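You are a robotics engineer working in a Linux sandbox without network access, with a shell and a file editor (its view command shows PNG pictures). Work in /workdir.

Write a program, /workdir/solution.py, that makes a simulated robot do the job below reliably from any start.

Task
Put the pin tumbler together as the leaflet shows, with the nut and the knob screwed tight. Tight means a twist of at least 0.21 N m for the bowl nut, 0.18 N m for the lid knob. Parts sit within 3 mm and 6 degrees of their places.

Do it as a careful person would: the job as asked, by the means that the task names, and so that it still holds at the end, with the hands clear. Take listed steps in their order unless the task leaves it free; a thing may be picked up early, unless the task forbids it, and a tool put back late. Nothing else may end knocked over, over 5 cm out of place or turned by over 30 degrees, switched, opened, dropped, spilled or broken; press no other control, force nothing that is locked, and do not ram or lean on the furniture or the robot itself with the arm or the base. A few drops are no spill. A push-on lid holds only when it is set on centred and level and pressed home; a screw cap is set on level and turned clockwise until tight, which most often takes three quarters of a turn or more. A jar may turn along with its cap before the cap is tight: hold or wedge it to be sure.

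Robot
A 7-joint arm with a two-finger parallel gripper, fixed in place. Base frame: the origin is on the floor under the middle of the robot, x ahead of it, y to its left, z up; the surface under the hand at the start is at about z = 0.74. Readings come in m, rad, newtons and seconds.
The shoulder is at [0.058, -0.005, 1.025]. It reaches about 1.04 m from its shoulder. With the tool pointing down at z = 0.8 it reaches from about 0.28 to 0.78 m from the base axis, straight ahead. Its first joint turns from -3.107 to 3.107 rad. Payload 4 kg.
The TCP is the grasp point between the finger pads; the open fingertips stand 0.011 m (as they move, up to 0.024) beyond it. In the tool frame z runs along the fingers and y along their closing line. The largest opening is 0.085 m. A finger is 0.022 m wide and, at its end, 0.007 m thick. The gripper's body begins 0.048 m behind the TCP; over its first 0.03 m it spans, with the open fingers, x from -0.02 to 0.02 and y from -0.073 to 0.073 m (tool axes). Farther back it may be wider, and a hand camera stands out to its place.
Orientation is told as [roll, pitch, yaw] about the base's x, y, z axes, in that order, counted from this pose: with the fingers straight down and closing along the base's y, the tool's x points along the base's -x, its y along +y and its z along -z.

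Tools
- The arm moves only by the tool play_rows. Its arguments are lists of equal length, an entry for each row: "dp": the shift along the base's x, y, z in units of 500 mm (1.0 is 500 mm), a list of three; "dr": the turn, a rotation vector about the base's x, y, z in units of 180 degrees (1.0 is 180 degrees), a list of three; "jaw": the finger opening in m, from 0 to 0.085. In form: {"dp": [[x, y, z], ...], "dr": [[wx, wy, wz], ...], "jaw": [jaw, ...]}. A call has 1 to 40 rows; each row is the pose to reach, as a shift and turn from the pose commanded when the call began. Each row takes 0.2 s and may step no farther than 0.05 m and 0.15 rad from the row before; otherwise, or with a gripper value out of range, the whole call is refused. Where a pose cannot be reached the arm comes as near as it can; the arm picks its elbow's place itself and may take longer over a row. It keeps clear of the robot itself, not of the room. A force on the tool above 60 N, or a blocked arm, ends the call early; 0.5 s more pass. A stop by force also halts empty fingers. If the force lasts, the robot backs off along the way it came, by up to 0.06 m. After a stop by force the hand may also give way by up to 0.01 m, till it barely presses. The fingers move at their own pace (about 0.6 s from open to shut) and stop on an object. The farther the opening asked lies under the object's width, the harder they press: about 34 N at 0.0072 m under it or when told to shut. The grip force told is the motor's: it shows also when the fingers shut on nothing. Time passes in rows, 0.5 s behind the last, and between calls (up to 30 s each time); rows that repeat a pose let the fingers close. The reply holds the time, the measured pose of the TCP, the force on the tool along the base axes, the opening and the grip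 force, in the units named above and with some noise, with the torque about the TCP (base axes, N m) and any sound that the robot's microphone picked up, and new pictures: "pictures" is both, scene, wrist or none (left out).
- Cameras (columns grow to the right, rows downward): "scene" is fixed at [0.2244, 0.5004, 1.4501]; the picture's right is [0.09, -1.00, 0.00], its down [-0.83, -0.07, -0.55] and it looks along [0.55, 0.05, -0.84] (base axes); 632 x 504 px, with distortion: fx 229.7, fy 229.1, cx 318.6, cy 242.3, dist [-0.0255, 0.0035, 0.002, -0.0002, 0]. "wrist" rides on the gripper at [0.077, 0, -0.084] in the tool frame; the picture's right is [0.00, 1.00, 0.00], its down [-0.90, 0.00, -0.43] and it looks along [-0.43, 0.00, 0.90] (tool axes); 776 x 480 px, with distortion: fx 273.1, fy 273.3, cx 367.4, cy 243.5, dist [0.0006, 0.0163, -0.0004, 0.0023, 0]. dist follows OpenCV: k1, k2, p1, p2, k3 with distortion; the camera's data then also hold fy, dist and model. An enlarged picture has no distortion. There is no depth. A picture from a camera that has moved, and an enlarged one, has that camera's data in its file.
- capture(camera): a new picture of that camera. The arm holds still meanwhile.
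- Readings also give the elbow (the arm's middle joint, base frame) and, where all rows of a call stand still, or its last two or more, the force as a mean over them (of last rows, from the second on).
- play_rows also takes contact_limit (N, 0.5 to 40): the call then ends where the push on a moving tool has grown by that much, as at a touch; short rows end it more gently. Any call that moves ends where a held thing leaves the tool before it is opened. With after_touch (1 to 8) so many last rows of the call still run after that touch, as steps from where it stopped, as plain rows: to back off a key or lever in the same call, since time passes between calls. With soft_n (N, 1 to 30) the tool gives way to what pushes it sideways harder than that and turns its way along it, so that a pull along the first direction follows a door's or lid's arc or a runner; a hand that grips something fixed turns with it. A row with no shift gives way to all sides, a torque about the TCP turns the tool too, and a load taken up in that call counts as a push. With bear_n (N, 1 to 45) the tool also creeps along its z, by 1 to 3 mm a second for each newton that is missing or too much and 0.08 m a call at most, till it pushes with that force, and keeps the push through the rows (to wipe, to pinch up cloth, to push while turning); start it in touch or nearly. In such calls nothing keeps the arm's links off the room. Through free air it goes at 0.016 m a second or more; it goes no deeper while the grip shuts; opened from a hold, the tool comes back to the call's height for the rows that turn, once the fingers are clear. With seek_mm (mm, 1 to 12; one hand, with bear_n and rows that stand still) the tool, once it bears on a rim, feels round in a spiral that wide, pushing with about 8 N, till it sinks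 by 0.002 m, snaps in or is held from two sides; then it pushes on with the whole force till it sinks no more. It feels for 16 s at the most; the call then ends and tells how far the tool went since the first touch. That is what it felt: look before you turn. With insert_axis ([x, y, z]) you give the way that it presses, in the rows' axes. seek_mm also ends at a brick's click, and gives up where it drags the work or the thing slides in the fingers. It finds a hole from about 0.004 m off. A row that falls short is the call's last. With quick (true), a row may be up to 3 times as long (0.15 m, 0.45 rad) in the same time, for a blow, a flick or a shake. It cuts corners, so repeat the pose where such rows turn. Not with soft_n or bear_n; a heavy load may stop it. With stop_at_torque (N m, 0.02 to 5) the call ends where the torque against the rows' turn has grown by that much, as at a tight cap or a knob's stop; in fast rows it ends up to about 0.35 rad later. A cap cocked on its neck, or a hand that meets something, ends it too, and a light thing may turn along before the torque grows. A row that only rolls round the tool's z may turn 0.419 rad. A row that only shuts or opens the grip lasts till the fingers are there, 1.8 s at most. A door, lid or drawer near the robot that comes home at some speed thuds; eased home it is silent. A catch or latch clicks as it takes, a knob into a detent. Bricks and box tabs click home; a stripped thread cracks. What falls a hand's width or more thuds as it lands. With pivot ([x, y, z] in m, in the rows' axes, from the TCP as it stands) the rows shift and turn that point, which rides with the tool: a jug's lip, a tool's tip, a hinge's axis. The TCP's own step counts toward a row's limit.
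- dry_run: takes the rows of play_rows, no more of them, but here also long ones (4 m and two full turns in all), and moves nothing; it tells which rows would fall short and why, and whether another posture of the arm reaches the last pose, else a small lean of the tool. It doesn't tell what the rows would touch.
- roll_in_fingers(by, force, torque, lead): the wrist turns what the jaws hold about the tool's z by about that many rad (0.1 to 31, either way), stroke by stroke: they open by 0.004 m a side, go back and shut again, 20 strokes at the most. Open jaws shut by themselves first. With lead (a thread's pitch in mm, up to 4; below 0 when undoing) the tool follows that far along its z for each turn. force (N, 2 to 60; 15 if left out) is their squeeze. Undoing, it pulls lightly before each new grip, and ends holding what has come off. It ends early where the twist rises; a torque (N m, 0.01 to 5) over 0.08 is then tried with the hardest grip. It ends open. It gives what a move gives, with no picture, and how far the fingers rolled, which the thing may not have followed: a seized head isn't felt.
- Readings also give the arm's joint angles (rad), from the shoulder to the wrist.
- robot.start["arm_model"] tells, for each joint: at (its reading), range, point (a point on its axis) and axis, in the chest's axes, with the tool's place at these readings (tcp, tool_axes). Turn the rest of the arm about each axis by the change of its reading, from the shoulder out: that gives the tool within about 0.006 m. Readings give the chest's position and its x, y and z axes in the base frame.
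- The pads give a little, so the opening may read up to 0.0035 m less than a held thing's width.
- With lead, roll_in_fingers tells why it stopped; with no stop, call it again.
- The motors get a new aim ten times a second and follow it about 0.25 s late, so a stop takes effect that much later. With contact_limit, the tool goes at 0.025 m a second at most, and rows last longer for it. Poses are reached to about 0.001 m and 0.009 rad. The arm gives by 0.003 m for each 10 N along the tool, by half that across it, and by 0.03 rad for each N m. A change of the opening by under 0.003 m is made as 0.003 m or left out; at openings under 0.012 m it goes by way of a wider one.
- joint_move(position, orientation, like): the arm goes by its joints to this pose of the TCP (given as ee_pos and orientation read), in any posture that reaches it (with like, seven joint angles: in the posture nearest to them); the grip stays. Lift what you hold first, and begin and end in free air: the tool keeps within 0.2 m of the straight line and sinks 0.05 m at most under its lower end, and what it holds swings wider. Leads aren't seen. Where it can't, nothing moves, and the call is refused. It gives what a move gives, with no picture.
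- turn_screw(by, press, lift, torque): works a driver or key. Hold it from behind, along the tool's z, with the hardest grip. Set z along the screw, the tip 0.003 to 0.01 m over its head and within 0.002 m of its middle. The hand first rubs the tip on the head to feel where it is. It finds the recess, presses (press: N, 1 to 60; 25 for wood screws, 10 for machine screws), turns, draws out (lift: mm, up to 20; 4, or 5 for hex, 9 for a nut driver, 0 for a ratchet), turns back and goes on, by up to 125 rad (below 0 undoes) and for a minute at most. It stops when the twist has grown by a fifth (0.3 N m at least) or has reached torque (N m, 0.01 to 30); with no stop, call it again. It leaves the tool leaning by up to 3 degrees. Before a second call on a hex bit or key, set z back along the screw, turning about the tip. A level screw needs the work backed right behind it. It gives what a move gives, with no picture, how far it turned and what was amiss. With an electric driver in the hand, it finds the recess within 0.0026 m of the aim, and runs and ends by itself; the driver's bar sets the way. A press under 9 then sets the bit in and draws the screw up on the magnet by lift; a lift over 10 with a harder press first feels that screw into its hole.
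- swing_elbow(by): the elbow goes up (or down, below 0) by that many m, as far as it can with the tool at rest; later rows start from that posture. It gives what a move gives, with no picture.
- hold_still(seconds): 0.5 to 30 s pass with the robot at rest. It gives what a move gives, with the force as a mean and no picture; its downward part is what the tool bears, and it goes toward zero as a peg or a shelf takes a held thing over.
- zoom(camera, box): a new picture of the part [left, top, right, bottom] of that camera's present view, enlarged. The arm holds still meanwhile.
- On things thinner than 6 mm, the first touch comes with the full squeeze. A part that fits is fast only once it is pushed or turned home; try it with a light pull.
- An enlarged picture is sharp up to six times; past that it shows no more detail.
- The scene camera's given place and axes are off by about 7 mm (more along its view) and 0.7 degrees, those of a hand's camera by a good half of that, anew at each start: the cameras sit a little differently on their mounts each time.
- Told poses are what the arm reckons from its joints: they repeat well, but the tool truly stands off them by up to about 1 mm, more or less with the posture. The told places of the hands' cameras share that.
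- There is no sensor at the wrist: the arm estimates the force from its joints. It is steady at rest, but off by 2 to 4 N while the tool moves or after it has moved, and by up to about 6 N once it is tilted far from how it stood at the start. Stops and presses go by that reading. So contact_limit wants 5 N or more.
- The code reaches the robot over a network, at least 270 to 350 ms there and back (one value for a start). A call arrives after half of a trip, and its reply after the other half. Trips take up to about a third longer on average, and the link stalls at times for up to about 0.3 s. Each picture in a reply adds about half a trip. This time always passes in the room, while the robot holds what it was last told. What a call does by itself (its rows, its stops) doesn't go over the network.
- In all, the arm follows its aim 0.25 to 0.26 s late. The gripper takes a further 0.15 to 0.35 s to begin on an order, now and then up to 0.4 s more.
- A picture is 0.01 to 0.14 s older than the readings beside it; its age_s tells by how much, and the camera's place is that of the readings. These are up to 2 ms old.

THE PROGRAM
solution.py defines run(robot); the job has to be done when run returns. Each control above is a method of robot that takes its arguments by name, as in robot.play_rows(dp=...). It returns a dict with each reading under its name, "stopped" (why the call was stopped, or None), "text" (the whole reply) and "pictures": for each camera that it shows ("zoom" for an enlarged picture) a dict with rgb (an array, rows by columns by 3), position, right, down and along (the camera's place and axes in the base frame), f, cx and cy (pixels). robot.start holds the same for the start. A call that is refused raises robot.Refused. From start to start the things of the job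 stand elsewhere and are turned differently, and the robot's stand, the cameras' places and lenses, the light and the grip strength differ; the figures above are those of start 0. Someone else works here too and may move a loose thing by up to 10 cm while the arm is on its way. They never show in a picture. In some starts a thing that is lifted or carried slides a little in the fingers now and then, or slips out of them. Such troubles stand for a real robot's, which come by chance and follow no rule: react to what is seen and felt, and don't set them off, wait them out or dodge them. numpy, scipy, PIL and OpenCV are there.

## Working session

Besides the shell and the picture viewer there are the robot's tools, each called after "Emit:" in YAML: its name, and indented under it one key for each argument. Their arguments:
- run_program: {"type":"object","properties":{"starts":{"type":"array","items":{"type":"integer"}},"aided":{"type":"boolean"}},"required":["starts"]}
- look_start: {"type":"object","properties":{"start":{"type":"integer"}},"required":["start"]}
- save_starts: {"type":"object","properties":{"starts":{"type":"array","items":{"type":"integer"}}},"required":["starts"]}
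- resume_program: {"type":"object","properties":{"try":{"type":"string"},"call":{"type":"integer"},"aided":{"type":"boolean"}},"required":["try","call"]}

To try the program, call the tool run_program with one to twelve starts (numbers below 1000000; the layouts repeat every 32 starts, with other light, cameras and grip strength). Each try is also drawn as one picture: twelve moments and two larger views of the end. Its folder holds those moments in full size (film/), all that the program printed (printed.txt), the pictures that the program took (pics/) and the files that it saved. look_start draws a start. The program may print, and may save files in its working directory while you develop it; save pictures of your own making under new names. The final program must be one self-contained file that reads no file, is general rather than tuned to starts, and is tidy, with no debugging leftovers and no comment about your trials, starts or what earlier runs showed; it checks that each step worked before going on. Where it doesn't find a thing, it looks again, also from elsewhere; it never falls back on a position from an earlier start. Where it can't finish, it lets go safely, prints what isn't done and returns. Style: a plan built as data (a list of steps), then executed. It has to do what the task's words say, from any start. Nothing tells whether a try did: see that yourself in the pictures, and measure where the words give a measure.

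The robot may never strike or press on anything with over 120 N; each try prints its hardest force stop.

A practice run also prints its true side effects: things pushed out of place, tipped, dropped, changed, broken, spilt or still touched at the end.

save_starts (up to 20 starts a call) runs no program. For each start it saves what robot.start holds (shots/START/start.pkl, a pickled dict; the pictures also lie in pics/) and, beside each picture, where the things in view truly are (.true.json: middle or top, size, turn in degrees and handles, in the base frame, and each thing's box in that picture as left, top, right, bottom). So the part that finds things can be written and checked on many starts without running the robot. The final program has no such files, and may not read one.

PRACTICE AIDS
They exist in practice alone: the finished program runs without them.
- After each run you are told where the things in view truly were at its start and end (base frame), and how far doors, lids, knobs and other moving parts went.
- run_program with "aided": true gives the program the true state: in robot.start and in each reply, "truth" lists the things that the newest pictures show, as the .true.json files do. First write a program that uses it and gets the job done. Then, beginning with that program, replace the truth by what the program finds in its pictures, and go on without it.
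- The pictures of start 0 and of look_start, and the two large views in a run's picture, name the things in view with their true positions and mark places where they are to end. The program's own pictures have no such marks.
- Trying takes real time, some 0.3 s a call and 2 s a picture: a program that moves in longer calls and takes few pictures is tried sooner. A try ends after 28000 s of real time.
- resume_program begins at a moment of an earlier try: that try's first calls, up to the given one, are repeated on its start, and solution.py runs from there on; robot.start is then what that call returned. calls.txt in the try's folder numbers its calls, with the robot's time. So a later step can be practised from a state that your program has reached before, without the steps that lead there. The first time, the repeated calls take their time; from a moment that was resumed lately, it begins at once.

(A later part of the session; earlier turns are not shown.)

```bash
cd /workdir; cat src/30_see.py src/35_spot.py
```

```text
# ---------------------------------------------------------------- pictures

FAINTEST_EDGE = 1.5


class View:
    """A picture of the hand camera, with the camera's and the tool's pose."""

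    def __init__(self, picture, mount, correction, opening):
        self.rgb = np.asarray(picture["rgb"])
        self.size = np.array(self.rgb.shape[1::-1])
        self.focal = np.array([picture["f"], picture.get("fy", picture["f"])])
        self.centre = np.array([picture["cx"], picture["cy"]])
        self.dist = picture.get("dist")
        self.told = told_pose(picture)
        self.tool = self.told @ np.linalg.inv(mount)
        self.pose = self.told @ correction
        self.opening = opening
        self.smooth = cv2.GaussianBlur(self.rgb.astype(np.float32), (0, 0), 1.0)

    @property
    def position(self):
        return self.pose[:3, 3]

    def project(self, points, pose=None):
        pose = self.pose if pose is None else pose
        local = (points - pose[:3, 3]) @ pose[:3, :3]
        flat = np.clip(local[..., :2] / np.maximum(local[..., 2:], 1e-3), -3, 3)
        if self.dist is not None:
            k1, k2, p1, p2, k3 = self.dist
            x, y = flat[..., 0], flat[..., 1]
            r2 = x * x + y * y
            gain = 1 + r2 * (k1 + r2 * (k2 + r2 * k3))
            flat = np.stack([x * gain + 2 * p1 * x * y + p2 * (r2 + 2 * x * x),
                             y * gain + p1 * (r2 + 2 * y * y) + 2 * p2 * x * y], axis=-1)
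        return flat * self.focal + self.centre

    def shows(self, points):
        """Which of these points are inside the picture and not behind the gripper."""
        pixels = self.project(points)
        seen = np.all((pixels > 3) & (pixels < self.size - 4), axis=-1)
        to_tool = np.linalg.inv(self.tool)
        eye = carry(to_tool, self.position)
        rays = carry(to_tool, points) - eye + 1e-9
        for low, high in gripper_boxes(self.opening):
            a, b = (low - eye) / rays, (high - eye) / rays
            enter, leave = np.minimum(a, b).max(axis=-1), np.maximum(a, b).min(axis=-1)
            seen &= (enter > leave) | (enter > 1)
        return seen

    def edges_across(self, pixels, normals, reach):
        """The offset along each normal of the best colour edge, and whether there is one."""
        steps = np.arange(-reach - 1, reach + 1.01, 0.5)
        along = normals[:, ::-1] * [1, -1]
        profile = 0
        for side in (-1.5, 0, 1.5):
            spots = (pixels + side * along)[:, None] + normals[:, None] * steps[:, None]
            profile += np.stack([map_coordinates(self.smooth[..., c], spots.T[::-1], order=1,
                                                 mode="nearest").T for c in range(3)], -1) / 3
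        slope = np.linalg.norm(profile[:, 2:] - profile[:, :-2], axis=-1)
        steps = steps[1:-1]
        before, here, after = slope[:, :-2], slope[:, 1:-1], slope[:, 2:]
        peaks = np.where((here >= before) & (here >= after), here, 0)
        best = np.argmax(peaks * np.exp(-(steps[1:-1] / reach) ** 2), axis=1)
        a, b, c = (values[np.arange(len(best)), best] for values in (before, peaks, after))
        offset = steps[1:-1][best] + 0.25 * (a - c) / np.minimum(a - 2 * b + c, -1e-3)
        return offset, b > FAINTEST_EDGE

    def edge_field(self, blur):
        """Per pixel, the strength of the colour edge (0 to 1) with twice its direction."""
        image = cv2.GaussianBlur(self.smooth, (0, 0), blur)
        gx, gy = (cv2.Sobel(image, cv2.CV_32F, *order) * blur / 8 for order in ((1, 0), (0, 1)))
        doubled = np.stack([(gx * gx - gy * gy).sum(-1), 2 * (gx * gy).sum(-1)], axis=-1)
        strength = np.sqrt(np.linalg.norm(doubled, axis=-1))
        nearby = cv2.dilate(strength, np.ones((2 * round(1.5 * blur) + 1,) * 2, np.uint8))
        return unit(doubled) * (strength / (nearby + 3 * FAINTEST_EDGE))[..., None]


def told_pose(picture):
    axes = np.column_stack([picture["right"], picture["down"], picture["along"]])
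    return pose_at(picture["position"], Rotation.from_matrix(axes).as_matrix())


def gripper_boxes(opening):
    """Boxes in the tool frame, as (low, high) corners, round the fingers, links and palm."""
    tip, gap = fingertip(opening), opening / 2 - 0.5 * MM
    boxes = [([-0.012, gap, -0.03], [0.012, gap + 0.010, tip + MM]),
             ([-0.015, gap, -0.03], [0.015, gap + 0.018, tip - 0.018]),
             ([-0.021, gap + 0.004, -0.09], [0.021, gap + 0.036, tip - 0.038]),
             ([-0.021, 0.0, -0.09], [0.021, 0.045, PALM])]
    mirror = np.array([1, -1, 1])
    return [(np.array(low) * side, np.array(high) * side)
            for low, high in boxes for side in (1, mirror)]


# ---------------------------------------------------------------- outlines

@dataclass
class Outline:
    """Points on a part's edges. One counts only where its `facing` points at the camera."""
    points: np.ndarray
    tangents: np.ndarray
    facing: np.ndarray

    def __add__(self, other):
        return Outline(np.vstack([self.points, other.points]),
                       np.vstack([self.tangents, other.tangents]),
                       np.vstack([self.facing, other.facing]))

    def moved(self, pose):
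        return Outline(carry(pose, self.points), self.tangents @ pose[:3, :3].T,
                       self.facing @ pose[:3, :3].T)

    def __getitem__(self, which):
        return Outline(self.points[which], self.tangents[which], self.facing[which])

    def rim(self):
        """Its outermost edges."""
        radial = np.linalg.norm(self.points[:, :2], axis=1)
        return self[radial > 0.9 * radial.max()]

    def seen_in(self, view, pose):
        """The points that this view shows of the part at this pose, their pixels and normals."""
        placed = self.moved(pose)
        toward = (placed.facing * unit(view.position - placed.points)).sum(axis=1)
        seen = view.shows(placed.points) & ((toward > 0.04) | ~self.facing.any(axis=1))
        pixels = view.project(placed.points[seen])
        along = unit(view.project(placed.points[seen] + 1e-5 * placed.tangents[seen]) - pixels)
        return self.points[seen], pixels, along[:, ::-1] * [1, -1]


def ring(radius, z, count=48, side=0, slope=0.0, lobes=0, swell=0.0):
    """A level ring (mm); with side 1 or -1 only its part near to or far from the camera."""
    angles = np.arange(count) * 2 * np.pi / count

    def curve(at):
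        return (level(at) * (radius + swell * np.cos(lobes * at))[:, None] + z * UP) * MM

    tangents = unit(curve(angles + 1e-4) - curve(angles - 1e-4))
    return Outline(curve(angles), tangents, side * np.cross(tangents, UP) + slope * UP)


def frame(length, width, z, count=16):
    """A level rectangle (mm)."""
    corners = np.array([[x * length / 2, y * width / 2, z]
                        for x, y in ((1, 1), (-1, 1), (-1, -1), (1, -1))]) * MM
    sides = np.roll(corners, -1, axis=0) - corners
    points = (corners + np.linspace(0.1, 0.9, count)[:, None, None] * sides).reshape(-1, 3)
    return Outline(points, np.tile(unit(sides), (count, 1)), np.zeros_like(points))


def coils(length, radius):
    """The stripes across the top of a spring (mm) that lies along x."""
    points = grid(2 * MM, level(0.0) * length / 2 * MM, level(np.pi / 2) * 0.65 * radius * MM)
    tangents = np.tile(level(np.pi / 2 + 0.08), (len(points), 1))
    return Outline(points + UP * 1.8 * radius * MM, tangents, np.zeros_like(points))


def repeated(outline, places):
    copies = [outline.moved(pose_at(place)) for place in places]
    return sum(copies[1:], copies[0])


# ---------------------------------------------------------------- fitting

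def grid(step, *spans):
    """Shifts in these steps, as far as each of the spans (vectors) reaches either way."""
    counts = [round(np.linalg.norm(span) / step) for span in spans]
    return np.array([sum(k * step * unit(np.asarray(span)) for k, span in zip(ks, spans))
                     for ks in product(*(range(-count, count + 1) for count in counts))])


def level_grid(step, span):
    return grid(step, level(0.0) * span, level(np.pi / 2) * span)


def edge_scores(views, outline, poses, shifts, step):
    """How well (up to 1) the outline lies on edges, for each pose with each of the shifts."""
    scores = np.zeros((len(poses), len(shifts)))
    for view in views:
        distance = np.linalg.norm(carry(poses[0], outline.points.mean(axis=0)) - view.position)
        edges = view.edge_field(max(1.0, 0.6 * step * view.focal[0] / distance))
        for score, pose in zip(scores, poses):
            points, _, normals = outline.seen_in(view, pose)
            across, down = normals.T
            doubled = np.column_stack([across ** 2 - down ** 2, 2 * across * down])
            pixels = view.project(carry(pose, points) + shifts[:, None])
            pixels = np.clip(np.rint(pixels), 0, view.size - 1).astype(int)
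            agreement = (edges[pixels[..., 1], pixels[..., 0]] * doubled).sum(axis=-1)
            score += np.maximum(agreement, -0.1).sum(axis=1) / max(len(points), 30)
    return scores / len(views)


def best_of(views, outline, poses, shifts, step, count=3, spacing=0.0):
    """Among these poses, with each of the shifts, the few whose outlines lie best on edges."""
    scores, best = edge_scores(views, outline, poses, shifts, step), []
    while len(best) < count and scores.max() > -1:
        pose, shift = np.unravel_index(scores.argmax(), scores.shape)
        best.append(shifted(poses[pose], shifts[shift]))
        scores[:, np.linalg.norm(shifts - shifts[shift], axis=1) < spacing + 2.5 * step] = -1
    return best


def fit(views, outline, pose, spread, reaches=(6, 4, 2.5, 2.5), camera_spread=None):
    """Snaps the outline onto the edges in the views.

    `spread` tells how far the pose may be off, along and about its own axes. With
    `camera_spread` the camera's place on its mount is fitted too. Gives the pose, the share
    of the outline that lies on edges, and the camera's correction.
    """
    spread = np.concatenate([spread, np.zeros(6) if camera_spread is None else camera_spread])
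    free = np.flatnonzero(spread)
    scaled = np.zeros(len(free))
    starts = [view.pose for view in views]

    def unpack(values):
        full = np.zeros(12)
        full[free] = values * spread[free]
        return pose @ nudge(full[:6]), nudge(full[6:])

    def misses(values):
        placed, correction = unpack(values)
        return np.concatenate([
            ((view.project(carry(placed, points), start @ correction) - found) * normals).sum(1)
            for view, start, (points, found, normals) in zip(views, starts, matches)])

    for reach in reaches:
        placed, correction = unpack(scaled)
        matches, expected = [], 0
        for view, start in zip(views, starts):
            view.pose = start @ correction
            points, pixels, normals = outline.seen_in(view, placed)
            expected += len(points)
            if len(points) < 12:
                return placed, 0.0, correction
            offset, ok = view.edges_across(pixels, normals, reach)
            matches.append((points[ok], (pixels + normals * offset[:, None])[ok], normals[ok]))
        for _ in range(4):
            miss = misses(scaled)
            slopes = np.column_stack([(misses(scaled + 1e-3 * axis) - miss) / 1e-3
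                                      for axis in np.eye(len(free))])
            weights = 1 / (1 + (miss / max(0.7, reach / 4)) ** 2)
            normal = slopes.T @ (slopes * weights[:, None]) + 4 * np.eye(len(free))
            scaled -= np.linalg.solve(normal, slopes.T @ (weights * miss) + 4 * scaled)
    placed, correction = unpack(scaled)
    return placed, np.sum(abs(misses(scaled)) < 1.2) / expected, correction


# ---------------------------------------------------------------- spotting things on the mat

CELL = 0.003


def ramp(value, low, high):
    return np.clip((value - low) / (high - low), 0, 1)


def colour_shares(rgb):
    """For each colour's name, how much (0 to 1) each pixel has that colour."""
    r, g, b = np.moveaxis(rgb + 4.0, -1, 0)
    blue = ramp(b / g, 1.25, 1.5)
    green = ramp(g / r, 1.22, 1.4) * (1 - blue)
    red = ramp(r / g, 1.5, 1.8)
    return dict(blue=blue, green=green, red=red, plain=np.clip(1 - blue - green - red, 0, 1))


@dataclass
class Patch:
    """How a thing looks from above: a disc, or with a `length` a bar, at some height."""
    colour: str
    width: float
    height: float
    length: float = 0.0

    def stencils(self, yaw):
        """Weights for the cells inside the patch and for those just round it."""
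        cells = int(max(self.length, self.width) / CELL * 0.6) + 6
        x, y = np.meshgrid(*[np.arange(-cells, cells + 1) * CELL] * 2)
        along, across = x * np.cos(yaw) + y * np.sin(yaw), y * np.cos(yaw) - x * np.sin(yaw)
        beyond = np.hypot(x, y) - self.width / 2
        if self.length:
            beyond = np.maximum(abs(along) - self.length / 2, abs(across) - self.width / 2)
        inside, border = (beyond < -MM) & (beyond > -0.02), (beyond > 3 * MM) & (beyond < 0.012)
        return [(mask / mask.sum()).astype(np.float32) for mask in (inside, border)]


def spots(views, patch, count=4):
    """Level poses on the table where the views show this patch with the mat round it."""
    corner = np.mean([view.position for view in views], axis=0) - [0.6, 0.6, 0]
    x, y = np.meshgrid(*[corner[axis] + np.arange(400) * CELL for axis in (0, 1)])
    points = np.stack([x, y, np.full_like(x, TABLE + patch.height)], axis=-1)
    seen, coloured, mat = np.zeros((3, *x.shape), np.float32)
    for view in views:
        shown = view.shows(points)
        pixels = view.project(points).astype(np.float32)
        shares = colour_shares(cv2.remap(view.smooth, pixels, None, cv2.INTER_LINEAR))
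        seen += shown
        coloured += shown * shares[patch.colour]
        mat = np.maximum(mat, shown * shares["green"])
    coloured *= (1 - mat) / np.maximum(seen, 1)
    seen = np.minimum(seen, 1)

    def share(layer, stencil):
        return cv2.filter2D(layer, -1, stencil) / np.maximum(cv2.filter2D(seen, -1, stencil), 0.7)

    yaws = np.arange(0, np.pi, 0.06) if patch.length else [0.0]
    scores = np.array([share(coloured, inside) * share(mat, border)
                       for inside, border in map(patch.stencils, yaws)])
    score = scores.max(axis=0) * (np.hypot(x - SHOULDER[0], y - SHOULDER[1]) < 1.0)
    found, best = [], score.max()
    while len(found) < count and score.max() > max(0.35, 0.55 * best):
        cell = np.unravel_index(score.argmax(), score.shape)
        yaw = yaws[scores[:, cell[0], cell[1]].argmax()]
        found.append(upright(x[cell], y[cell], TABLE, yaw))
        score[np.hypot(x - x[cell], y - y[cell]) < 0.8 * max(patch.width, patch.length)] = 0
    return found
```

```bash
cd /workdir; cat src/40_parts.py src/50_grip.py
```

```text
# ---------------------------------------------------------------- the parts

NEAR, FAR = 1, -1
PEGS = 59.4 * MM * level(np.arange(4) * np.pi / 2)
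SPRING_POSTS = [np.array([along, 0, 8]) * MM for along in (-125, -85, -45, -5)]
WASHER_POST = np.array([40, 0, 14]) * MM
NUT_POST = np.array([105, 0, 8]) * MM
SHELVES = TABLE + np.array([0, NUT_POST[2], WASHER_POST[2]])


@dataclass(eq=False)
class Part:
    """What is known of a kind of part.

    `solids` are tubes (inner radius, outer radius, top; mm) that the hand keeps clear of.
    The jaws close on `width`, `off_axis` from the middle, with their tips `tips` over the
    underside. A part that is not round repeats itself after a turn of `period`.
    """
    name: str
    patch: Patch
    outline: Outline
    solids: list
    period: float = 0.0
    width: float = 0.0
    tips: float = 0.0
    off_axis: float = 0.0
    weight: float = 0.0

    @property
    def radius(self):
        return max(outer for _, outer, _ in self.solids) * MM

    @property
    def height(self):
        return max(top for _, _, top in self.solids) * MM

    @property
    def jaw(self):
        return max(self.width + 0.016, 0.028)

    @property
    def large(self):
        return self.radius > 0.05

    def fills(self, opening):
        """Whether the shut jaws stand as they do on this part."""
        return max(self.width - 6 * MM, 0.3 * MM) < opening < self.width + 5 * MM


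BASE_RIM = ring(80, 47.2, 96, FAR, -0.128)
BASE = Part("base", Patch("plain", 0.16, 0.048),
            BASE_RIM + ring(76.8, 51.8, 48) + repeated(ring(3, 63, 20), PEGS),
            solids=[(0, 86, 52), (54, 65, 63)], period=np.pi / 2)
SPRING = Part("spring", Patch("plain", 0.019, 0.038),
              ring(9.25, 37.7, 64, FAR, 0.3) + ring(5.55, 37.7, 48, NEAR, 0.3)
              + ring(9.3, 0.3, 48, NEAR, -0.35),
              solids=[(0, 9.5, 38)], width=0.019, tips=0.009)
COILS = coils(36, 9.5)
DECK = Part("motor deck", Patch("plain", 0.15, 0.032),
            ring(75, 32.2, 96) + repeated(ring(4.9, 32.2, 12), PEGS),
            solids=[(0, 75, 33), (0, 7, 151)], period=np.pi / 2, width=0.005, tips=0.113,
            weight=5.5)
BOWL = Part("bowl", Patch("blue", 0.17, 0.084),
            ring(85, 84, 72) + ring(81.4, 84, 72) + ring(15, 62, 32) + ring(7.3, 62, 24),
            solids=[(81, 85, 84), (0, 15, 62)], width=0.004, tips=0.054, off_axis=0.0832,
            weight=3.5)
WASHER = Part("washer", Patch("plain", 0.032, 0.005),
              ring(15.85, 4.85, 64, FAR, 0.3) + ring(15.85, 0.3, 64, NEAR, -0.3)
              + ring(5.6, 4.85, 32, NEAR, 0.3),
              solids=[(0, 16, 5)], width=0.032, tips=-0.003)
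NUT = Part("bowl nut", Patch("plain", 0.032, 0.011),
           ring(15.75, 10.5, 64, FAR, 0.3) + ring(15.75, 1, 64, NEAR, -0.3)
           + ring(5.5, 10.5, 32, NEAR, 0.3),
           solids=[(0, 16, 11)], width=0.0315, tips=0.002)
LID = Part("lid", Patch("plain", 0.174, 0.009),
           ring(87, 9.3, 96) + ring(16, 22, 32) + ring(3.75, 22, 16),
           solids=[(0, 87, 9.5), (0, 17, 22)], width=0.033, tips=0.0115, weight=1.0)
KNOB = Part("lid knob", Patch("red", 0.035, 0.018),
            ring(17.35, 19.6, 96, FAR, 0.3, lobes=6, swell=1.25)
            + ring(17.35, 6.4, 96, NEAR, -0.3, lobes=6, swell=1.25)
            + ring(3.5, 19.6, 32, NEAR, 0.3),
            solids=[(0, 18.5, 20)], period=np.pi / 3, width=0.036, tips=0.006)
BOARD = Part("board", Patch("plain", 0.06, 0.008, length=0.3),
             frame(300, 60, 8) + repeated(ring(15.8, 5, 16), [WASHER_POST])
             + repeated(ring(15.5, 10, 24), [NUT_POST]),
             solids=[(0, 30, 8), (0, 4, 22)], period=2 * np.pi)


# ---------------------------------------------------------------- the hand camera

GOOD_FIT = 0.6
SEARCH_SPAN = 0.12


def best_spin(views, part, pose):
    yaws = np.linspace(-part.period / 2, part.period / 2, 80, endpoint=False)
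    return best_of(views, part.outline, [spun(pose, yaw) for yaw in yaws], np.zeros((1, 3)), MM)[0]


def snapped(views, part, guesses, spread):
    """The pose near one of the guesses at which the part's outline lies on edges, or None."""
    best, to_beat = None, GOOD_FIT
    for pose in guesses:
        if part.period:
            pose = best_spin(views, part, fit(views, part.outline, pose, [*spread, 0], (6, 4))[0])
        pose, quality, _ = fit(views, part.outline, pose, [*spread, 0.03 * bool(part.period)])
        if quality > to_beat:
            best, to_beat = pose, quality + 0.05
    return best


def sightings(views, part, point, top):
    """Poses, level or leaning and at any height up to `top`, of such parts round the point."""
    step, sway = (5 * MM, 0.18) if part.large else (2.5 * MM, 0.45)
    lean = 0.0 if part is SPRING else 1.0
    middle = part.outline.points.mean(axis=0)
    poses = [pose_at(middle + [*point[:2], z], turn(swing)) @ pose_at(-middle)
             for z in np.arange(TABLE, top, 3 * step)
             for swing in level_grid(sway, lean) if np.linalg.norm(swing) <= lean]
    shifts = level_grid(step, SEARCH_SPAN)
    for guess in best_of(views, part.outline[::3], poses, shifts, step, 8, part.radius):
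        pose = snapped(views, part, [guess], [step, step, 3 * step, sway * lean, sway * lean])
        if pose is not None and tilt_of(pose) * max(part.radius, part.height) < 2.5 * MM:
            height = next((z for z in SHELVES if abs(z - pose[2, 3]) < 2.5 * MM), pose[2, 3])
            pose = snapped(views, part, [upright(*pose[:2, 3], height, yaw_of(pose))],
                           [MM, MM, 0, 0, 0])
        if pose is not None and pose[2, 3] > TABLE - 3 * MM:
            yield pose


def toppled_springs(views, point, top):
    """The pose of a spring that lies on its side near the point, if its stripes show."""
    poses = [upright(*point[:2], z, yaw)
             for z in np.arange(TABLE, top, 8 * MM) for yaw in np.arange(0, np.pi, 0.25)]
    pose = best_of(views, COILS[::2], poses, level_grid(4 * MM, SEARCH_SPAN), MM)[0]
    poses = [spun(pose, yaw) for yaw in np.linspace(-0.3, 0.3, 11)]
    shifts = grid(MM, pose[:3, 0] * 0.012, pose[:3, 1] * 0.005, UP * 0.005)
    pose = best_of(views, COILS, poses, shifts, MM)[0]
    if edge_scores(views, COILS, [pose], np.zeros((1, 3)), MM).max() > 0.3:
        yield pose @ nudge([-SPRING.height / 2, 0, SPRING.radius, 0, np.pi / 2, 0])


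class Eye:
    """Takes pictures with the hand camera and measures parts in them."""

    def __init__(self, arm):
        self.arm = arm
        self.mounts = []
        self.correction = np.eye(4)
        self.doubt = 8 * MM
        self.wide = self.view_of(arm.robot.start["pictures"]["wrist"])

    def view_of(self, picture):
        self.mounts.append(np.linalg.inv(self.arm.pose) @ told_pose(picture))
        mounts = np.array(self.mounts)
        self.mount = pose_at(np.median(mounts[:, :3, 3], axis=0),
                             Rotation.from_matrix(mounts[:, :3, :3]).mean().as_matrix())
        return View(picture, self.mount, self.correction, self.arm.opening)

    def look(self):
        return self.view_of(self.arm.robot.capture(camera="wrist")["pictures"]["wrist"])

    def zoom(self, part, pose, margin):
        """An enlarged picture of the part with a margin round it."""
        camera = self.arm.pose @ self.mount @ self.correction
        points = carry(pose, part.outline.points)
        pixels = self.wide.project(points, camera)
        scale = self.wide.focal / max((points.mean(axis=0) - camera[:3, 3]) @ camera[:3, 2], 0.05)
        middle = (pixels.min(axis=0) + pixels.max(axis=0)) / 2
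        half = np.maximum(np.ptp(pixels, axis=0) / 2 + margin * scale, 0.055 * scale)
        low = np.clip(middle - half, 0, self.wide.size - 60)
        high = np.clip(middle + half, low + 60, self.wide.size)
        reply = self.arm.robot.zoom(camera="wrist", box=[int(edge) for edge in (*low, *high)])
        return self.view_of(reply["pictures"]["zoom"])

    def measure(self, part, guess, span, rise=0.0):
        """The pose of a part that stands within `span` of the guess, or None if none does.

        Its height may be off by `rise`.
        """
        view = self.zoom(part, guess, span + rise + 5 * MM)
        step = np.clip(span / 10, 0.5 * MM, 3 * MM)
        yaws = np.linspace(-0.08, 0.08, 17) if part.patch.length else [0.0]
        shifts = grid(step, level(0.0) * span, level(np.pi / 2) * span, UP * rise)
        guesses = best_of([view], part.outline, [spun(guess, yaw) for yaw in yaws], shifts, step)
        pose = snapped([view], part, guesses, [span, span, rise, 0, 0])
        return None if pose is None or abs(pose[2, 3] - guess[2, 3]) > rise + 2 * MM else pose

    def measure_held(self, part, held):
        """The part's pose in the tool frame after a slide in the fingers, or None.

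        A large part may have swung as well; on a small one a slight swing does not show.
        """
        view = self.zoom(part, self.arm.pose @ held, 0.015)
        swings, sideways, tilt, step = (0.6, 4 * MM, 0.05, MM) if part.large else (0, 0, 0, MM / 2)
        pads = pose_at([0, 0, fingertip(part.width) - 0.012])
        poses = [view.tool @ pads @ pose_at(np.zeros(3), turn(swing)) @ np.linalg.inv(pads) @ held
                 for swing in grid(0.02, [0, swings, 0])]
        shifts = grid(step, view.tool[:3, 0] * sideways, UP * 0.015)
        leeway = sideways + 0.3 * MM
        pose = snapped([view], part, best_of([view], part.outline, poses, shifts, step),
                       [leeway, leeway, 3 * MM, tilt, tilt])
        return None if pose is None else np.linalg.inv(view.tool) @ pose

    def calibrate(self, views, base):
        """Fits the camera's place on its mount to views of the base; gives the base's pose."""
        leeway = [5 * MM] * 3 + [0.007] * 3
        base, _, rough = fit(views, BASE_RIM, base, [5 * MM, 5 * MM, 0, 0, 0, 0],
                             (40, 30, 20, 12, 6, 3), leeway)
        base, quality, fine = fit(views, BASE.outline, best_spin(views, BASE, base),
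                                  [MM, MM, 0, 0, 0, 0.02], (3, 2.5, 2.5), leeway)
        if quality < GOOD_FIT:
            raise Trouble("the base does not show clearly")
        self.correction = self.correction @ rough @ fine
        self.doubt = 0.0
        return base


# ---------------------------------------------------------------- choosing grips

TWISTS = np.linspace(-2.4, 2.4, 49)
LEANS = np.arange(0, 0.85, 0.05)
PAD_HALF_WIDTH = 0.011
BODY = (np.array([-0.045, -0.045, -0.25]), np.array([0.045, 0.045, -0.078]))
CAMERA = (np.array([0.04, -0.03, -0.11]), np.array([0.10, 0.03, -0.065]))


@dataclass(eq=False)
class Thing:
    """A part and its pose, which is a guess while it is `lost`.

    `post` is its place on the board while it stands there, `home` where it was first taken from.
    """
    part: Part
    post: np.ndarray = None
    pose: np.ndarray = None
    home: np.ndarray = None
    lost: bool = False

    @property
    def position(self):
        return self.pose[:3, 3]

    @property
    def leaning(self):
        return tilt_of(self.pose) > 0.01

    def tubes(self):
        """Its solids, as rows of x, y, inner radius, outer radius and top."""
        stretch = max(self.part.patch.length - self.part.patch.width, 0) / 2
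        return [(x, y, inner * MM, outer * MM, z + top * MM)
                for x, y, z in carry(self.pose, grid(0.02, level(0.0) * stretch))
                for inner, outer, top in self.part.solids]


def hand_points(opening):
    shares = np.array(list(product(np.linspace(0, 1, 4), repeat=3)))
    return np.vstack([low + shares * (high - low)
                      for low, high in (*gripper_boxes(opening), BODY, CAMERA)])


def crowding(tool, opening, tubes):
    """From 0 to 1, how near the hand comes to the table or to tubes that reach up to it."""
    points = carry(tool, hand_points(opening))
    lowest = points[:, 2].min()
    x, y, inner, outer, top = tubes[tubes[:, 4] > lowest].T[..., None]
    radial = np.hypot(points[:, 0] - x, points[:, 1] - y)
    beside = np.maximum(np.maximum(inner - radial, radial - outer), 0)
    gap = np.hypot(beside, np.maximum(points[:, 2] - top, 0)).min(initial=0.015)
    return 1.0 if lowest < TABLE - 3 * MM else (1 - gap / 0.015) ** 2


def strain(tool):
    """How badly a pose suits the arm: twisted, stretched, folded or with a straight wrist."""
    span = np.linalg.norm(to_wrist(tool))
    beyond = max(span - STRETCH + 0.004, FOLD - span, 0)
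    return abs(wrist_twist(tool)) + 500 * beyond + 10 * max(0.5 - wrist_bend(tool), 0)


def grip_on(thing, pose, twist, lean=0.0, side=0):
    """The tool's pose for holding the thing, with the tip leaning toward the camera's side."""
    part, heading = thing.part, bearing(pose[:3, 3]) + twist
    rotation = hand(heading, lean, heading)
    across, closing, along = rotation.T
    tips = max(part.tips, part.height - 0.034 * np.cos(lean) + 0.010 * np.sin(lean))
    if thing.post is None:
        tips = max(tips, MM)
    behind = max(5 * MM, PAD_HALF_WIDTH * np.cos(lean) * (1 - np.sin(lean)))
    corner = UP * tips - level(heading) * behind + closing * side * part.off_axis
    grip = pose_at(corner + PAD_HALF_WIDTH * across - fingertip(part.width) * along, rotation)
    return nudge([*pose[:3, 3], *swing_of(pose[:3, 2])]) @ grip


def over(part, grip):
    """The grip, raised till the fingertips are above the part."""
    return shifted(grip, UP * (part.height - part.tips + 0.012))


def level_twists(pose):
    """The wrist's twists at which the jaws close level on a part that leans or lies like this."""
    twists = wrap(np.arctan2(pose[1, 2], pose[0, 2]) - bearing(pose[:3, 3]) + np.array([0, np.pi]))
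    return twists[abs(twists) < 2.7]


def choose_grip(thing, goal, tubes):
    """The grip that clears the tubes and reaches both thing and goal with the least lean."""
    sides = (1, -1) if thing.part.off_axis else (0,)
    leans = [lean for lean in LEANS
             if any(in_reach(shifted(grip_on(thing, goal, twist, lean, side), UP * 0.005))
                    for twist in TWISTS for side in sides)]
    options = []
    for twist, side in product(level_twists(thing.pose) if thing.leaning else TWISTS, sides):
        for lean in leans:
            grip = grip_on(thing, thing.pose, twist, lean, side)
            if in_reach(over(thing.part, grip)):
                crowded = crowding(grip, thing.part.jaw, tubes)
                options.append((4 * lean + 0.15 * abs(twist) + 6 * crowded, grip))
                if crowded < 0.5:
                    break
    if not options:
        raise Trouble(f"the {thing.part.name} is out of reach")
    return min(options, key=lambda option: option[0])[1]


def choose_turnover(thing, spot, tubes):
    """For a part on its side: the grip, the part's pose in it, and its new pose at the spot.

    A steep grip lets the part be stood up. Where there is no room for one, it is only moved.
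    """
    def cost(tool):
        return strain(tool) + 20 * crowding(tool, part.jaw, tubes)

    part, grips = thing.part, []
    middle = carry(thing.pose, UP * part.height / 2)
    floor = middle[2] - part.radius
    for twist, lean, along in product(level_twists(thing.pose), np.radians(range(-30, 61, 15)),
                                      (3 * MM, -6 * MM, 9 * MM)):
        heading = bearing(middle) + twist
        head, rotation = level(heading) * (1 if lean < 0 else -1), hand(heading, lean, heading)
        grip = pose_at(middle + head * along - rotation[:, 2] * 0.015, rotation)
        grip = shifted(grip, UP * (floor + MM - carry(grip, hand_points(part.width))[:, 2].min()))
        steep = along > 0 and not -0.5 < lean < 1.0
        grips.append((cost(grip) + 5 * (not steep), grip, head, steep))
    _, grip, head, steep = min(grips, key=lambda option: option[0])
    rest = nudge([*(UP * part.radius - head * part.height / 2), *swing_of(head)])
    held = np.linalg.inv(grip) @ shifted(rest, [*middle[:2], floor])
    goals = [upright(*spot, yaw) @ (np.eye(4) if steep else rest) for yaw in np.arange(0, 6.2, 0.2)]
    return grip, held, min(goals, key=lambda goal: cost(goal @ np.linalg.inv(held)))


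def choose_yaw(goal, held, period):
    """The goal, turned by a whole number of periods, at which the arm holds the part best."""
    return min((spun(goal, yaw) for yaw in np.arange(0, 2 * np.pi, period or 0.1)),
               key=lambda pose: strain(pose @ np.linalg.inv(held)))
```

```bash
cd /workdir; cat src/60_job.py
```

```text
# ---------------------------------------------------------------- the job

def outward(radius, degrees):
    return SHOULDER + radius * level(np.radians(degrees))


SURVEY = [outward(0.55, degrees) for degrees in (8, 38, 68)]
FURTHER_LOOKS = [outward(0.8, 65), outward(0.8, 15), outward(0.55, -22), outward(0.55, 98)]
CAMERA_HEIGHT = 1.14
TRAVEL_RADIUS = 0.65
HEADROOM = 0.02
TORQUE_MARGINS = (0.21, 0.17, 0.13, 0.10, 0.08)
TRIES = 4
STEP_TRIES = 7


@dataclass
class Seat:
    """Where a part belongs, in the frame of the thing that it goes `on`.

    The part is lined up at the height `entry` and comes to rest `thread` above its place,
    which is as far as it is then screwed down, by `lead` (mm) a turn, till it holds `torque`.
    """
    on: str
    place: np.ndarray
    entry: float
    keyed: bool = False
    thread: float = 0.0
    lead: float = 0.0
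    torque: float = 0.0


class Job:
    """Keeps track of the things and does the plan's steps. A step that fails raises Trouble."""

    def __init__(self, robot):
        self.arm = Arm(robot)
        self.eye = Eye(self.arm)
        self.things = {part.name: Thing(part) for part in (BASE, BOARD, DECK, BOWL, LID, KNOB)}
        self.things.update({f"spring {number}": Thing(SPRING, post)
                            for number, post in enumerate(SPRING_POSTS, 1)})
        self.things.update(washer=Thing(WASHER, WASHER_POST), nut=Thing(NUT, NUT_POST))
        self.overview = []
        self.tumbler = []
        self.load = None
        self.held = None

    # ------------------------------------------------------------ moving

    def others(self, thing):
        return [other for other in self.things.values()
                if other is not thing and other.pose is not None]

    def tubes(self, besides):
        return np.array([tube for other in self.others(besides)
                         for tube in other.tubes()]).reshape(-1, 5)

    def load_pose(self):
        return self.arm.pose @ self.held

    def carrying_to(self, pose):
        """The tool's pose that brings the load to this pose."""
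        return pose @ np.linalg.inv(self.held)

    def check_hold(self):
        if self.load and not self.load.part.fills(self.arm.opening):
            thing, self.load = self.load, None
            here = self.load_pose()[:3, 3]
            here += (thing.position - here) * min(1.0, 0.06 / (apart(thing.position, here) + MM))
            thing.pose, thing.lost = upright(*here[:2], TABLE), True
            raise Slipped(f"the {thing.part.name} has slipped out of the fingers")

    def go(self, *goals, **options):
        stopped = self.arm.follow(*goals, **options)["stopped"]
        self.check_hold()
        if stopped:
            raise Trouble(f"the arm was held up: {stopped}")

    def hang(self, tool):
        """How far the hand, or what it holds, reaches below the TCP."""
        points = hand_points(0.0)
        if self.load:
            part = self.load.part
            points = np.vstack([points, carry(self.held, ring(part.radius / MM, 0).points)])
        return tool[2, 3] - carry(tool, points)[:, 2].min()

    def travel(self, goal, jaw=FULLY_OPEN):
        """Rises, crosses over all that stands near the way, and stops above the goal.

        The way keeps to the robot's side of the table, in front of the leaflet. Empty fingers
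        take the opening `jaw` once they are up.
        """
        start = self.arm.aim
        route = [start, drawn_in(start, TRAVEL_RADIUS), drawn_in(goal, TRAVEL_RADIUS), goal]
        if apart(start[:3, 3], goal[:3, 3]) < 0.05:
            route = [start, goal]
        track = np.vstack([np.linspace(a[:2, 3], b[:2, 3], 12) for a, b in zip(route, route[1:])])
        x, y, _, outer, top = self.tubes(self.load).T
        gaps = np.hypot(track[:, :1] - x, track[:, 1:] - y).min(axis=0) - outer
        width = 0.14 + (self.load.part.radius + self.load.part.off_axis if self.load else 0)
        floor = top[gaps < width].max(initial=TABLE) + HEADROOM
        route = [reaching(shifted(pose, UP * max(floor + self.hang(pose) - pose[2, 3], 0)))
                 for pose in route]
        if route[0][2, 3] > start[2, 3] + 2 * MM:
            self.go(*[reaching(shifted(start, UP * share * (route[0][2, 3] - start[2, 3])))
                      for share in (0.25, 0.5, 1)], pace=0.8)
        self.arm.jaw = 0.0 if self.load else jaw
        self.go(*route[1:], pace=0.8 if self.load else 1.0)

    def hover(self, goal, jaw=FULLY_OPEN):
        self.travel(goal, jaw)
        if np.linalg.norm(goal[:3, 3] - self.arm.position) > 2 * MM:
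            self.go(goal)

    # ------------------------------------------------------------ finding

    def lookout(self, point):
        """The tool's pose from which the camera looks straight down at this point."""
        rotation = hand(bearing(point), 0.44, bearing(point))
        camera = drawn_in(upright(point[0], point[1], CAMERA_HEIGHT), 0.8)[:3, 3]
        return pose_at(camera - rotation @ self.eye.mount[:3, 3], rotation)

    def look_down_at(self, point):
        self.hover(self.lookout(point))
        return self.eye.look()

    def survey(self):
        self.arm.unfold(self.lookout(SURVEY[0]))
        self.overview = [self.look_down_at(point) for point in SURVEY]

    def looks(self, *first):
        """Pictures from above these points, and then from all over the table."""
        return ([self.look_down_at(point)] for point in (*first, *FURTHER_LOOKS, *SURVEY))

    def taken(self, thing, pose):
        """Whether another thing is known to stand there, or to show a like top there."""
        own = np.array(replace(thing, pose=pose).tubes())[:, None]
        x, y, _, outer, top = np.moveaxis(abs(own - self.tubes(thing)), -1, 0)
        alike = np.max([np.hypot(x, y), 2 * outer, 4 * top - 6 * MM], axis=0) < 0.4 * own[..., 3]
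        return alike.any() or any(
            apart(pose[:3, 3], other.position) < 0.7 * min(thing.part.radius, other.part.radius)
            and abs(pose[2, 3] - other.position[2]) < 3 * MM
            for other in self.others(thing) if not other.lost)

    def find(self, thing):
        """Measures a thing that stands on the mat, looking round for it as far as needed."""
        part = thing.part
        known = thing.pose is not None
        looks = self.looks(thing.position) if known else chain([self.overview], self.looks())
        for guess in chain([thing.pose] * known,
                           (spot for views in looks for spot in spots(views, part.patch))):
            if self.taken(thing, guess):
                continue
            self.hover(self.lookout(guess[:3, 3]))
            pose = self.eye.measure(part, guess, min(0.03, part.radius), self.eye.doubt)
            if pose is not None:
                thing.pose = upright(*pose[:2, 3], TABLE, yaw_of(pose))
                for rider in self.things.values():
                    if part is BOARD and rider.post is not None:
                        rider.pose = thing.pose @ pose_at(rider.post)
                return
        raise Trouble(f"the {part.name} is nowhere to be seen")

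    def floor_under(self, thing, point):
        """The height of the table, or of the broad thing that stands at this point."""
        x, y, inner, outer, top = self.tubes(thing).T
        under = (inner == 0) & (outer > 0.02) & (np.hypot(x - point[0], y - point[1]) < outer)
        return top[under].max(initial=TABLE)

    def search_round(self, thing, point):
        """Looks at a point from two sides, and gives the poses near it that the thing may have."""
        part, ahead = thing.part, level(bearing(point))
        views = []
        for side in (-0.1, 0.1):
            self.hover(self.lookout(point - 0.05 * ahead + side * np.cross(UP, ahead)))
            views.append(self.eye.zoom(part, upright(*point[:2], TABLE), SEARCH_SPAN))
        x, y, _, outer, top = self.tubes(thing).T
        near = np.hypot(x - point[0], y - point[1]) < SEARCH_SPAN + outer
        top = max(top[near].max(initial=TABLE) + 0.01, TABLE + part.radius)
        for pose in sightings(views, part, point, top):
            gap = abs(pose[2, 3] - self.floor_under(thing, pose[:3, 3]))
            if not self.taken(thing, pose) and (part is not SPRING or gap < 0.01):
                yield pose
        for pose in toppled_springs(views, point, top) if part is SPRING else ():
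            middle = carry(pose, UP * part.height / 2)
            yield shifted(pose, UP * (self.floor_under(thing, middle) + part.radius - middle[2]))

    def whereabouts(self, thing):
        """Poses that a part may have: the known one, then what a widening search turns up."""
        if not thing.lost:
            yield thing.pose
        if thing.post is not None:
            before = thing.position
            self.find(self.things["board"])
            if apart(before, thing.position) > 2 * MM:
                yield thing.pose
        thing.post, thing.lost, last = None, True, thing.position
        around = last + 0.11 * level(bearing(last) + np.array([-0.5, 0.5, 1, 0]) * np.pi)
        spotted = (spot[:3, 3] for views in self.looks(last)
                   for spot in spots(views, thing.part.patch, 2) if not self.taken(thing, spot))
        for point in chain([last], around, spotted):
            yield from self.search_round(thing, point)

    def calibrate(self, base):
        self.find(base)
        views = []
        for twist, height in ((0, 0.15), (-2, 0.15), (0, 0.23), (2, 0.15)):
            rotation = hand(bearing(base.position) + twist)
            self.hover(reaching(pose_at(base.position + UP * height, rotation)))
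            views.append(self.eye.zoom(BASE, base.pose, 0.02))
        base.pose = self.eye.calibrate(views, base.pose)
        self.tumbler = [base]
        for view in self.overview:
            view.pose = view.told @ self.eye.correction

    def inspect(self, thing, guess, span, rise=0.0):
        """Measures a thing on the tumbler from where the hand is, or else from other sides."""
        for twist in (None, 0.5, -1.2, 1.5):
            if twist is not None:
                self.hover(reaching(over(thing.part, grip_on(thing, guess, twist))))
            pose = self.eye.measure(thing.part, guess, span, rise)
            if pose is not None:
                return pose
        raise Trouble(f"the {thing.part.name} does not show where it should be")

    def top_rim(self):
        """The topmost large thing of the tumbler, and its part as far as that always shows."""
        top = [thing for thing in self.tumbler if thing.part.large][-1]
        return top, replace(top.part, outline=top.part.outline.rim(), period=0.0)

    def tumbler_stays(self):
        top, part = self.top_rim()
        pose = self.eye.measure(part, top.pose, 5 * MM)
        return pose is not None and apart(pose[:3, 3], top.position) < 2 * MM

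    def find_tumbler(self):
        top, part = self.top_rim()
        if self.tumbler == [top]:
            return self.find(top)
        if top.part is BASE:
            places = carry(np.linalg.inv(top.pose), [thing.position for thing in self.tumbler[1:]])
            part = replace(BASE, outline=part.outline + repeated(SPRING.outline, places))
        self.hover(self.lookout(top.position))
        pose = self.eye.measure(part, top.pose, 0.11)
        if pose is None:
            raise Trouble("the tumbler does not show where it stood")
        if apart(pose[:3, 3], top.position) > 2 * MM:
            move = pose @ np.linalg.inv(top.pose)
            for thing in self.tumbler:
                thing.pose = move @ thing.pose

    # ------------------------------------------------------------ picking up

    def close_round(self, part, grip, leeway=4 * MM):
        """Lowers the open fingers round the part; they may meet a floor `leeway` too early."""
        above = shifted(grip, UP * (self.arm.position[2] - grip[2, 3]))
        if self.arm.follow(above, grip, pace=0.25, contact_limit=12)["stopped"]:
            if self.arm.position[2] > grip[2, 3] + leeway:
                raise Trouble(f"the fingers do not get round the {part.name}")
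            self.arm.slide(UP * 2 * MM)
        self.arm.settle(grip, within=MM)

    def grasp(self, thing, grip, **options):
        thing.lost = True
        self.close_round(thing.part, grip, **options)
        self.arm.set_jaw(0.0)
        if not thing.part.fills(self.arm.opening):
            self.arm.set_jaw(thing.part.jaw)
            raise Trouble(f"the fingers have missed the {thing.part.name}")
        self.load, thing.post = thing, None
        thing.home = thing.pose if thing.home is None else thing.home

    def free_spot(self, thing):
        """The roomiest place on the mat among the other things, within easy reach."""
        x, y, _, outer, _ = self.tubes(thing).T
        places = [np.mean([other.position for other in three], axis=0)
                  for three in combinations(self.others(thing), 3)]
        best = max(places, key=lambda place: (np.hypot(x - place[0], y - place[1]) - outer).min()
                   - 0.3 * abs(apart(place, SHOULDER) - 0.6))
        return [*best[:2], TABLE]

    def stand_up(self, thing):
        """Takes a part that lies on its side and sets it down where there is room."""
        grip, held, goal = choose_turnover(thing, self.free_spot(thing), self.tubes(thing))
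        self.hover(over(thing.part, grip), thing.part.jaw)
        self.grasp(thing, grip, leeway=9 * MM)
        self.held = held
        self.hover(self.carrying_to(shifted(goal, UP * 0.015)))
        self.bear_down(goal[2, 3] - 5 * MM, push=6)
        self.let_go()

    def approach(self, thing, goal):
        """Brings the open hand over the thing and gives the grip, as seen from there."""
        for thing.pose in self.whereabouts(thing):
            if tilt_of(thing.pose) > 1.4:
                self.stand_up(thing)
                raise Trouble(f"the {thing.part.name} lay on its side and has been set down anew")
            grip = choose_grip(thing, goal, self.tubes(thing))
            self.hover(over(thing.part, grip), thing.part.jaw)
            pose = self.eye.measure(thing.part, thing.pose, 6 * MM)
            if pose is not None:
                grip, thing.pose = shifted(grip, pose[:3, 3] - thing.position), pose
                return grip
        raise Trouble(f"the {thing.part.name} is nowhere to be seen")

    def pick(self, thing, goal):
        self.grasp(thing, self.approach(thing, goal))
        pose = self.eye.measure(thing.part, thing.pose, 8 * MM if thing.part.large else 4 * MM)
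        thing.pose = thing.pose if pose is None else pose
        self.held = np.linalg.inv(self.arm.pose) @ thing.pose

    # ------------------------------------------------------------ putting on

    def seat_pose(self, seat, height):
        return self.things[seat.on].pose @ pose_at([*seat.place[:2], height])

    def see_held(self):
        """Measures anew how the load sits in the fingers, and gives its pose."""
        held = self.eye.measure_held(self.load.part, self.held)
        if held is not None:
            self.held = held
        else:
            self.arm.set_jaw(0.0)
            self.check_hold()
            if self.load.part.large:
                raise Trouble(f"the {self.load.part.name} has swung in the fingers")
        return self.load_pose()

    def line_up(self, goal):
        """Brings the load to the goal and holds it there, whatever it does in the fingers."""
        for _ in range(TRIES):
            shift, twist = step_between(self.see_held(), goal)
            if np.linalg.norm(shift) < 2 * MM and np.linalg.norm(twist) < 0.02:
                return self.arm.settle(self.carrying_to(goal), self.held[:3, 3])
            stages = (shifted(goal, UP * max(-shift[2], 0)), goal)
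            self.go(*[reaching(self.carrying_to(stage)) for stage in stages], pace=0.5)
        raise Trouble(f"the {self.load.part.name} does not keep its place in the fingers")

    def bear_down(self, height, push):
        """Lowers the load toward this height and a little past it, till it bears."""
        self.arm.slide(UP * (height - 8 * MM - self.load_pose()[2, 3]), 4 * MM,
                       contact_limit=push + self.load.part.weight)
        self.check_hold()

    def lower(self, height, push):
        """Lowers the load till it bears; tells whether it has come down to this height."""
        gap = self.load_pose()[2, 3] - height
        for _ in range(TRIES):
            self.bear_down(height, push)
            gap, before = self.see_held()[2, 3] - height, gap
            if gap < -4 * MM:
                raise Trouble(f"nothing bears the {self.load.part.name} at its place")
            if gap < 2.5 * MM or gap > before - 2 * MM:
                break
        return gap < 2.5 * MM

    def thread_on(self, entry, height):
        """Lowers the load over its peg or rod; where it sticks, tries a little to each side."""
        ahead = level(bearing(entry[:3, 3]))
        aside = np.cross(UP, ahead)
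        for number, way in enumerate((0 * UP, ahead, -ahead, aside, -aside)):
            self.line_up(shifted(entry, way * 1.3 * MM))
            if self.lower(height, push=6 + number):
                return
            self.arm.slide(UP * (entry[2, 3] - self.load_pose()[2, 3]))
        raise Trouble(f"the {self.load.part.name} does not go down to its place")

    def let_go(self):
        thing, self.load = self.load, None
        thing.pose = upright(*self.load_pose()[:3, 3], yaw_of(self.load_pose()))
        self.arm.set_jaw(thing.part.jaw)
        self.go(reaching(over(thing.part, self.arm.aim)), pace=0.5)

    def carry_over(self, seat):
        """Brings the load over its seat, and gives the pose at which it is to be lined up."""
        period = self.load.part.period * seat.keyed
        entry = choose_yaw(self.seat_pose(seat, seat.entry), self.held, period)
        self.travel(self.carrying_to(entry))
        return entry

    def put(self, thing, seat):
        self.pick(thing, self.seat_pose(seat, seat.entry))
        entry = self.carry_over(seat)
        if not thing.part.large and not self.tumbler_stays():
            self.find_tumbler()
            entry = self.carry_over(seat)
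        rest = self.seat_pose(seat, seat.place[2] + seat.thread)[:3, 3]
        try:
            self.thread_on(entry, rest[2])
            self.let_go()
        except Slipped as slip:
            print(f"{slip} over its place")
        pose = self.inspect(thing, upright(*rest, yaw_of(entry)), 4 * MM,
                            rise=4 * MM * thing.part.large)
        if apart(pose[:3, 3], rest) > 2.8 * MM or pose[2, 3] - rest[2] > 2.8 * MM:
            raise Trouble(f"the {thing.part.name} has not come to rest in its place")
        thing.pose, thing.lost = upright(*pose[:2, 3], rest[2], yaw_of(pose)), False
        self.tumbler.append(thing)

    # ------------------------------------------------------------ screwing down

    def screw(self, thing, by, torque, lead):
        """Turns a part on the rod and measures it; tells whether it has held the torque."""
        part, grip = thing.part, reaching(grip_on(thing, thing.pose, 0.0))
        if np.linalg.norm(grip[:3, 3] - self.arm.position) > 0.008:
            self.hover(reaching(over(part, grip)), part.jaw)
        self.close_round(part, grip)
        firm = self.arm.roll(by, torque, lead)
        self.arm.set_jaw(part.jaw)
        self.arm.unwind()
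        guess = shifted(thing.pose, UP * (self.arm.position[2] - grip[2, 3]))
        height = self.inspect(thing, guess, MM, rise=5 * MM)[2, 3]
        thing.pose = pose_at([*guess[:2, 3], height], guess[:3, :3])
        return firm

    def tighten(self, thing, seat):
        """Screws a part down till it has twice held more than its torque at its place.

        The margin asked for shrinks with each go at the seat, since weak fingers slip early.
        """
        home = self.seat_pose(seat, seat.place[2])[2, 3]
        margins, stops = list(TORQUE_MARGINS), 0
        for _ in range(10):
            turns = (thing.position[2] - home) / MM / seat.lead
            by = 2.5 if stops else np.clip(2 * np.pi * turns + 4, 4, 30)
            firm = self.screw(thing, by, seat.torque + margins[0], seat.lead)
            gap = thing.position[2] - home
            if firm and gap > 0.55 * seat.thread:
                self.screw(thing, -4, seat.torque + margins[0], seat.lead)
                continue
            stops += firm
            if stops == 2:
                return
            if stops or turns * seat.lead < 1.5:
                margins = margins[1:] or margins
        raise Trouble(f"the {thing.part.name} does not come tight")

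    # ------------------------------------------------------------ after trouble

    def put_back(self):
        """Sets the load down at its home or, if the way is barred, where it is."""
        thing = self.load
        with suppress(Trouble):
            self.hover(reaching(over(thing.part, self.carrying_to(thing.home))))
        if self.load:
            self.bear_down(TABLE, push=8)
            self.let_go()

    def recover(self):
        """Frees the hand and looks whether the tumbler still stands where it stood."""
        if self.load:
            self.put_back()
        if self.tumbler:
            with suppress(Trouble):
                self.find_tumbler()

    def stand_clear(self):
        if self.load:
            self.put_back()
        self.hover(self.lookout(SURVEY[0]))


# ---------------------------------------------------------------- the plan

def on_rod(height, **thread):
    return Seat("motor deck", UP * height, entry=0.155, **thread)


NUT_SEAT = on_rod(0.099, thread=8.5 * MM, lead=1.5, torque=0.21)
KNOB_SEAT = on_rod(0.132, thread=4 * MM, lead=1.0, torque=0.18)

PLAN = [
    (Job.survey,),
    (Job.calibrate, "base"),
    *[(Job.find, name) for name in ("motor deck", "bowl", "lid", "lid knob", "board")],
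    *[(Job.put, f"spring {number}", Seat("base", peg + UP * 0.050, entry=0.067))
      for number, peg in enumerate(PEGS, 1)],
    (Job.put, "motor deck", Seat("base", UP * 0.060, entry=0.085, keyed=True)),
    (Job.put, "bowl", on_rod(0.032)),
    (Job.put, "washer", on_rod(0.094)),
    (Job.put, "nut", NUT_SEAT),
    (Job.tighten, "nut", NUT_SEAT),
    (Job.put, "lid", on_rod(0.110)),
    (Job.put, "lid knob", KNOB_SEAT),
    (Job.tighten, "lid knob", KNOB_SEAT),
    (Job.stand_clear,),
]


def title(step):
    return " ".join([step[0].__name__.replace("_", " "), *step[1:2]])


def attempt(job, step):
    """Does a step, trying again after trouble; tells whether it is done."""
    action, *details = step
    for again in range(STEP_TRIES):
        try:
            if again and action is not Job.stand_clear:
                job.recover()
            action(job, *[job.things[name] for name in details[:1]], *details[1:])
            return True
        except (Trouble, job.arm.robot.Refused) as trouble:
            print(f"{title(step)}: {trouble}")
    return False


def run(robot):
    job = Job(robot)
    for number, step in enumerate(PLAN):
        if not attempt(job, step):
            attempt(job, PLAN[-1])
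            print("Not done:", ", ".join(map(title, PLAN[number:-1])))
            return
    print("The pin tumbler is put together.")
```

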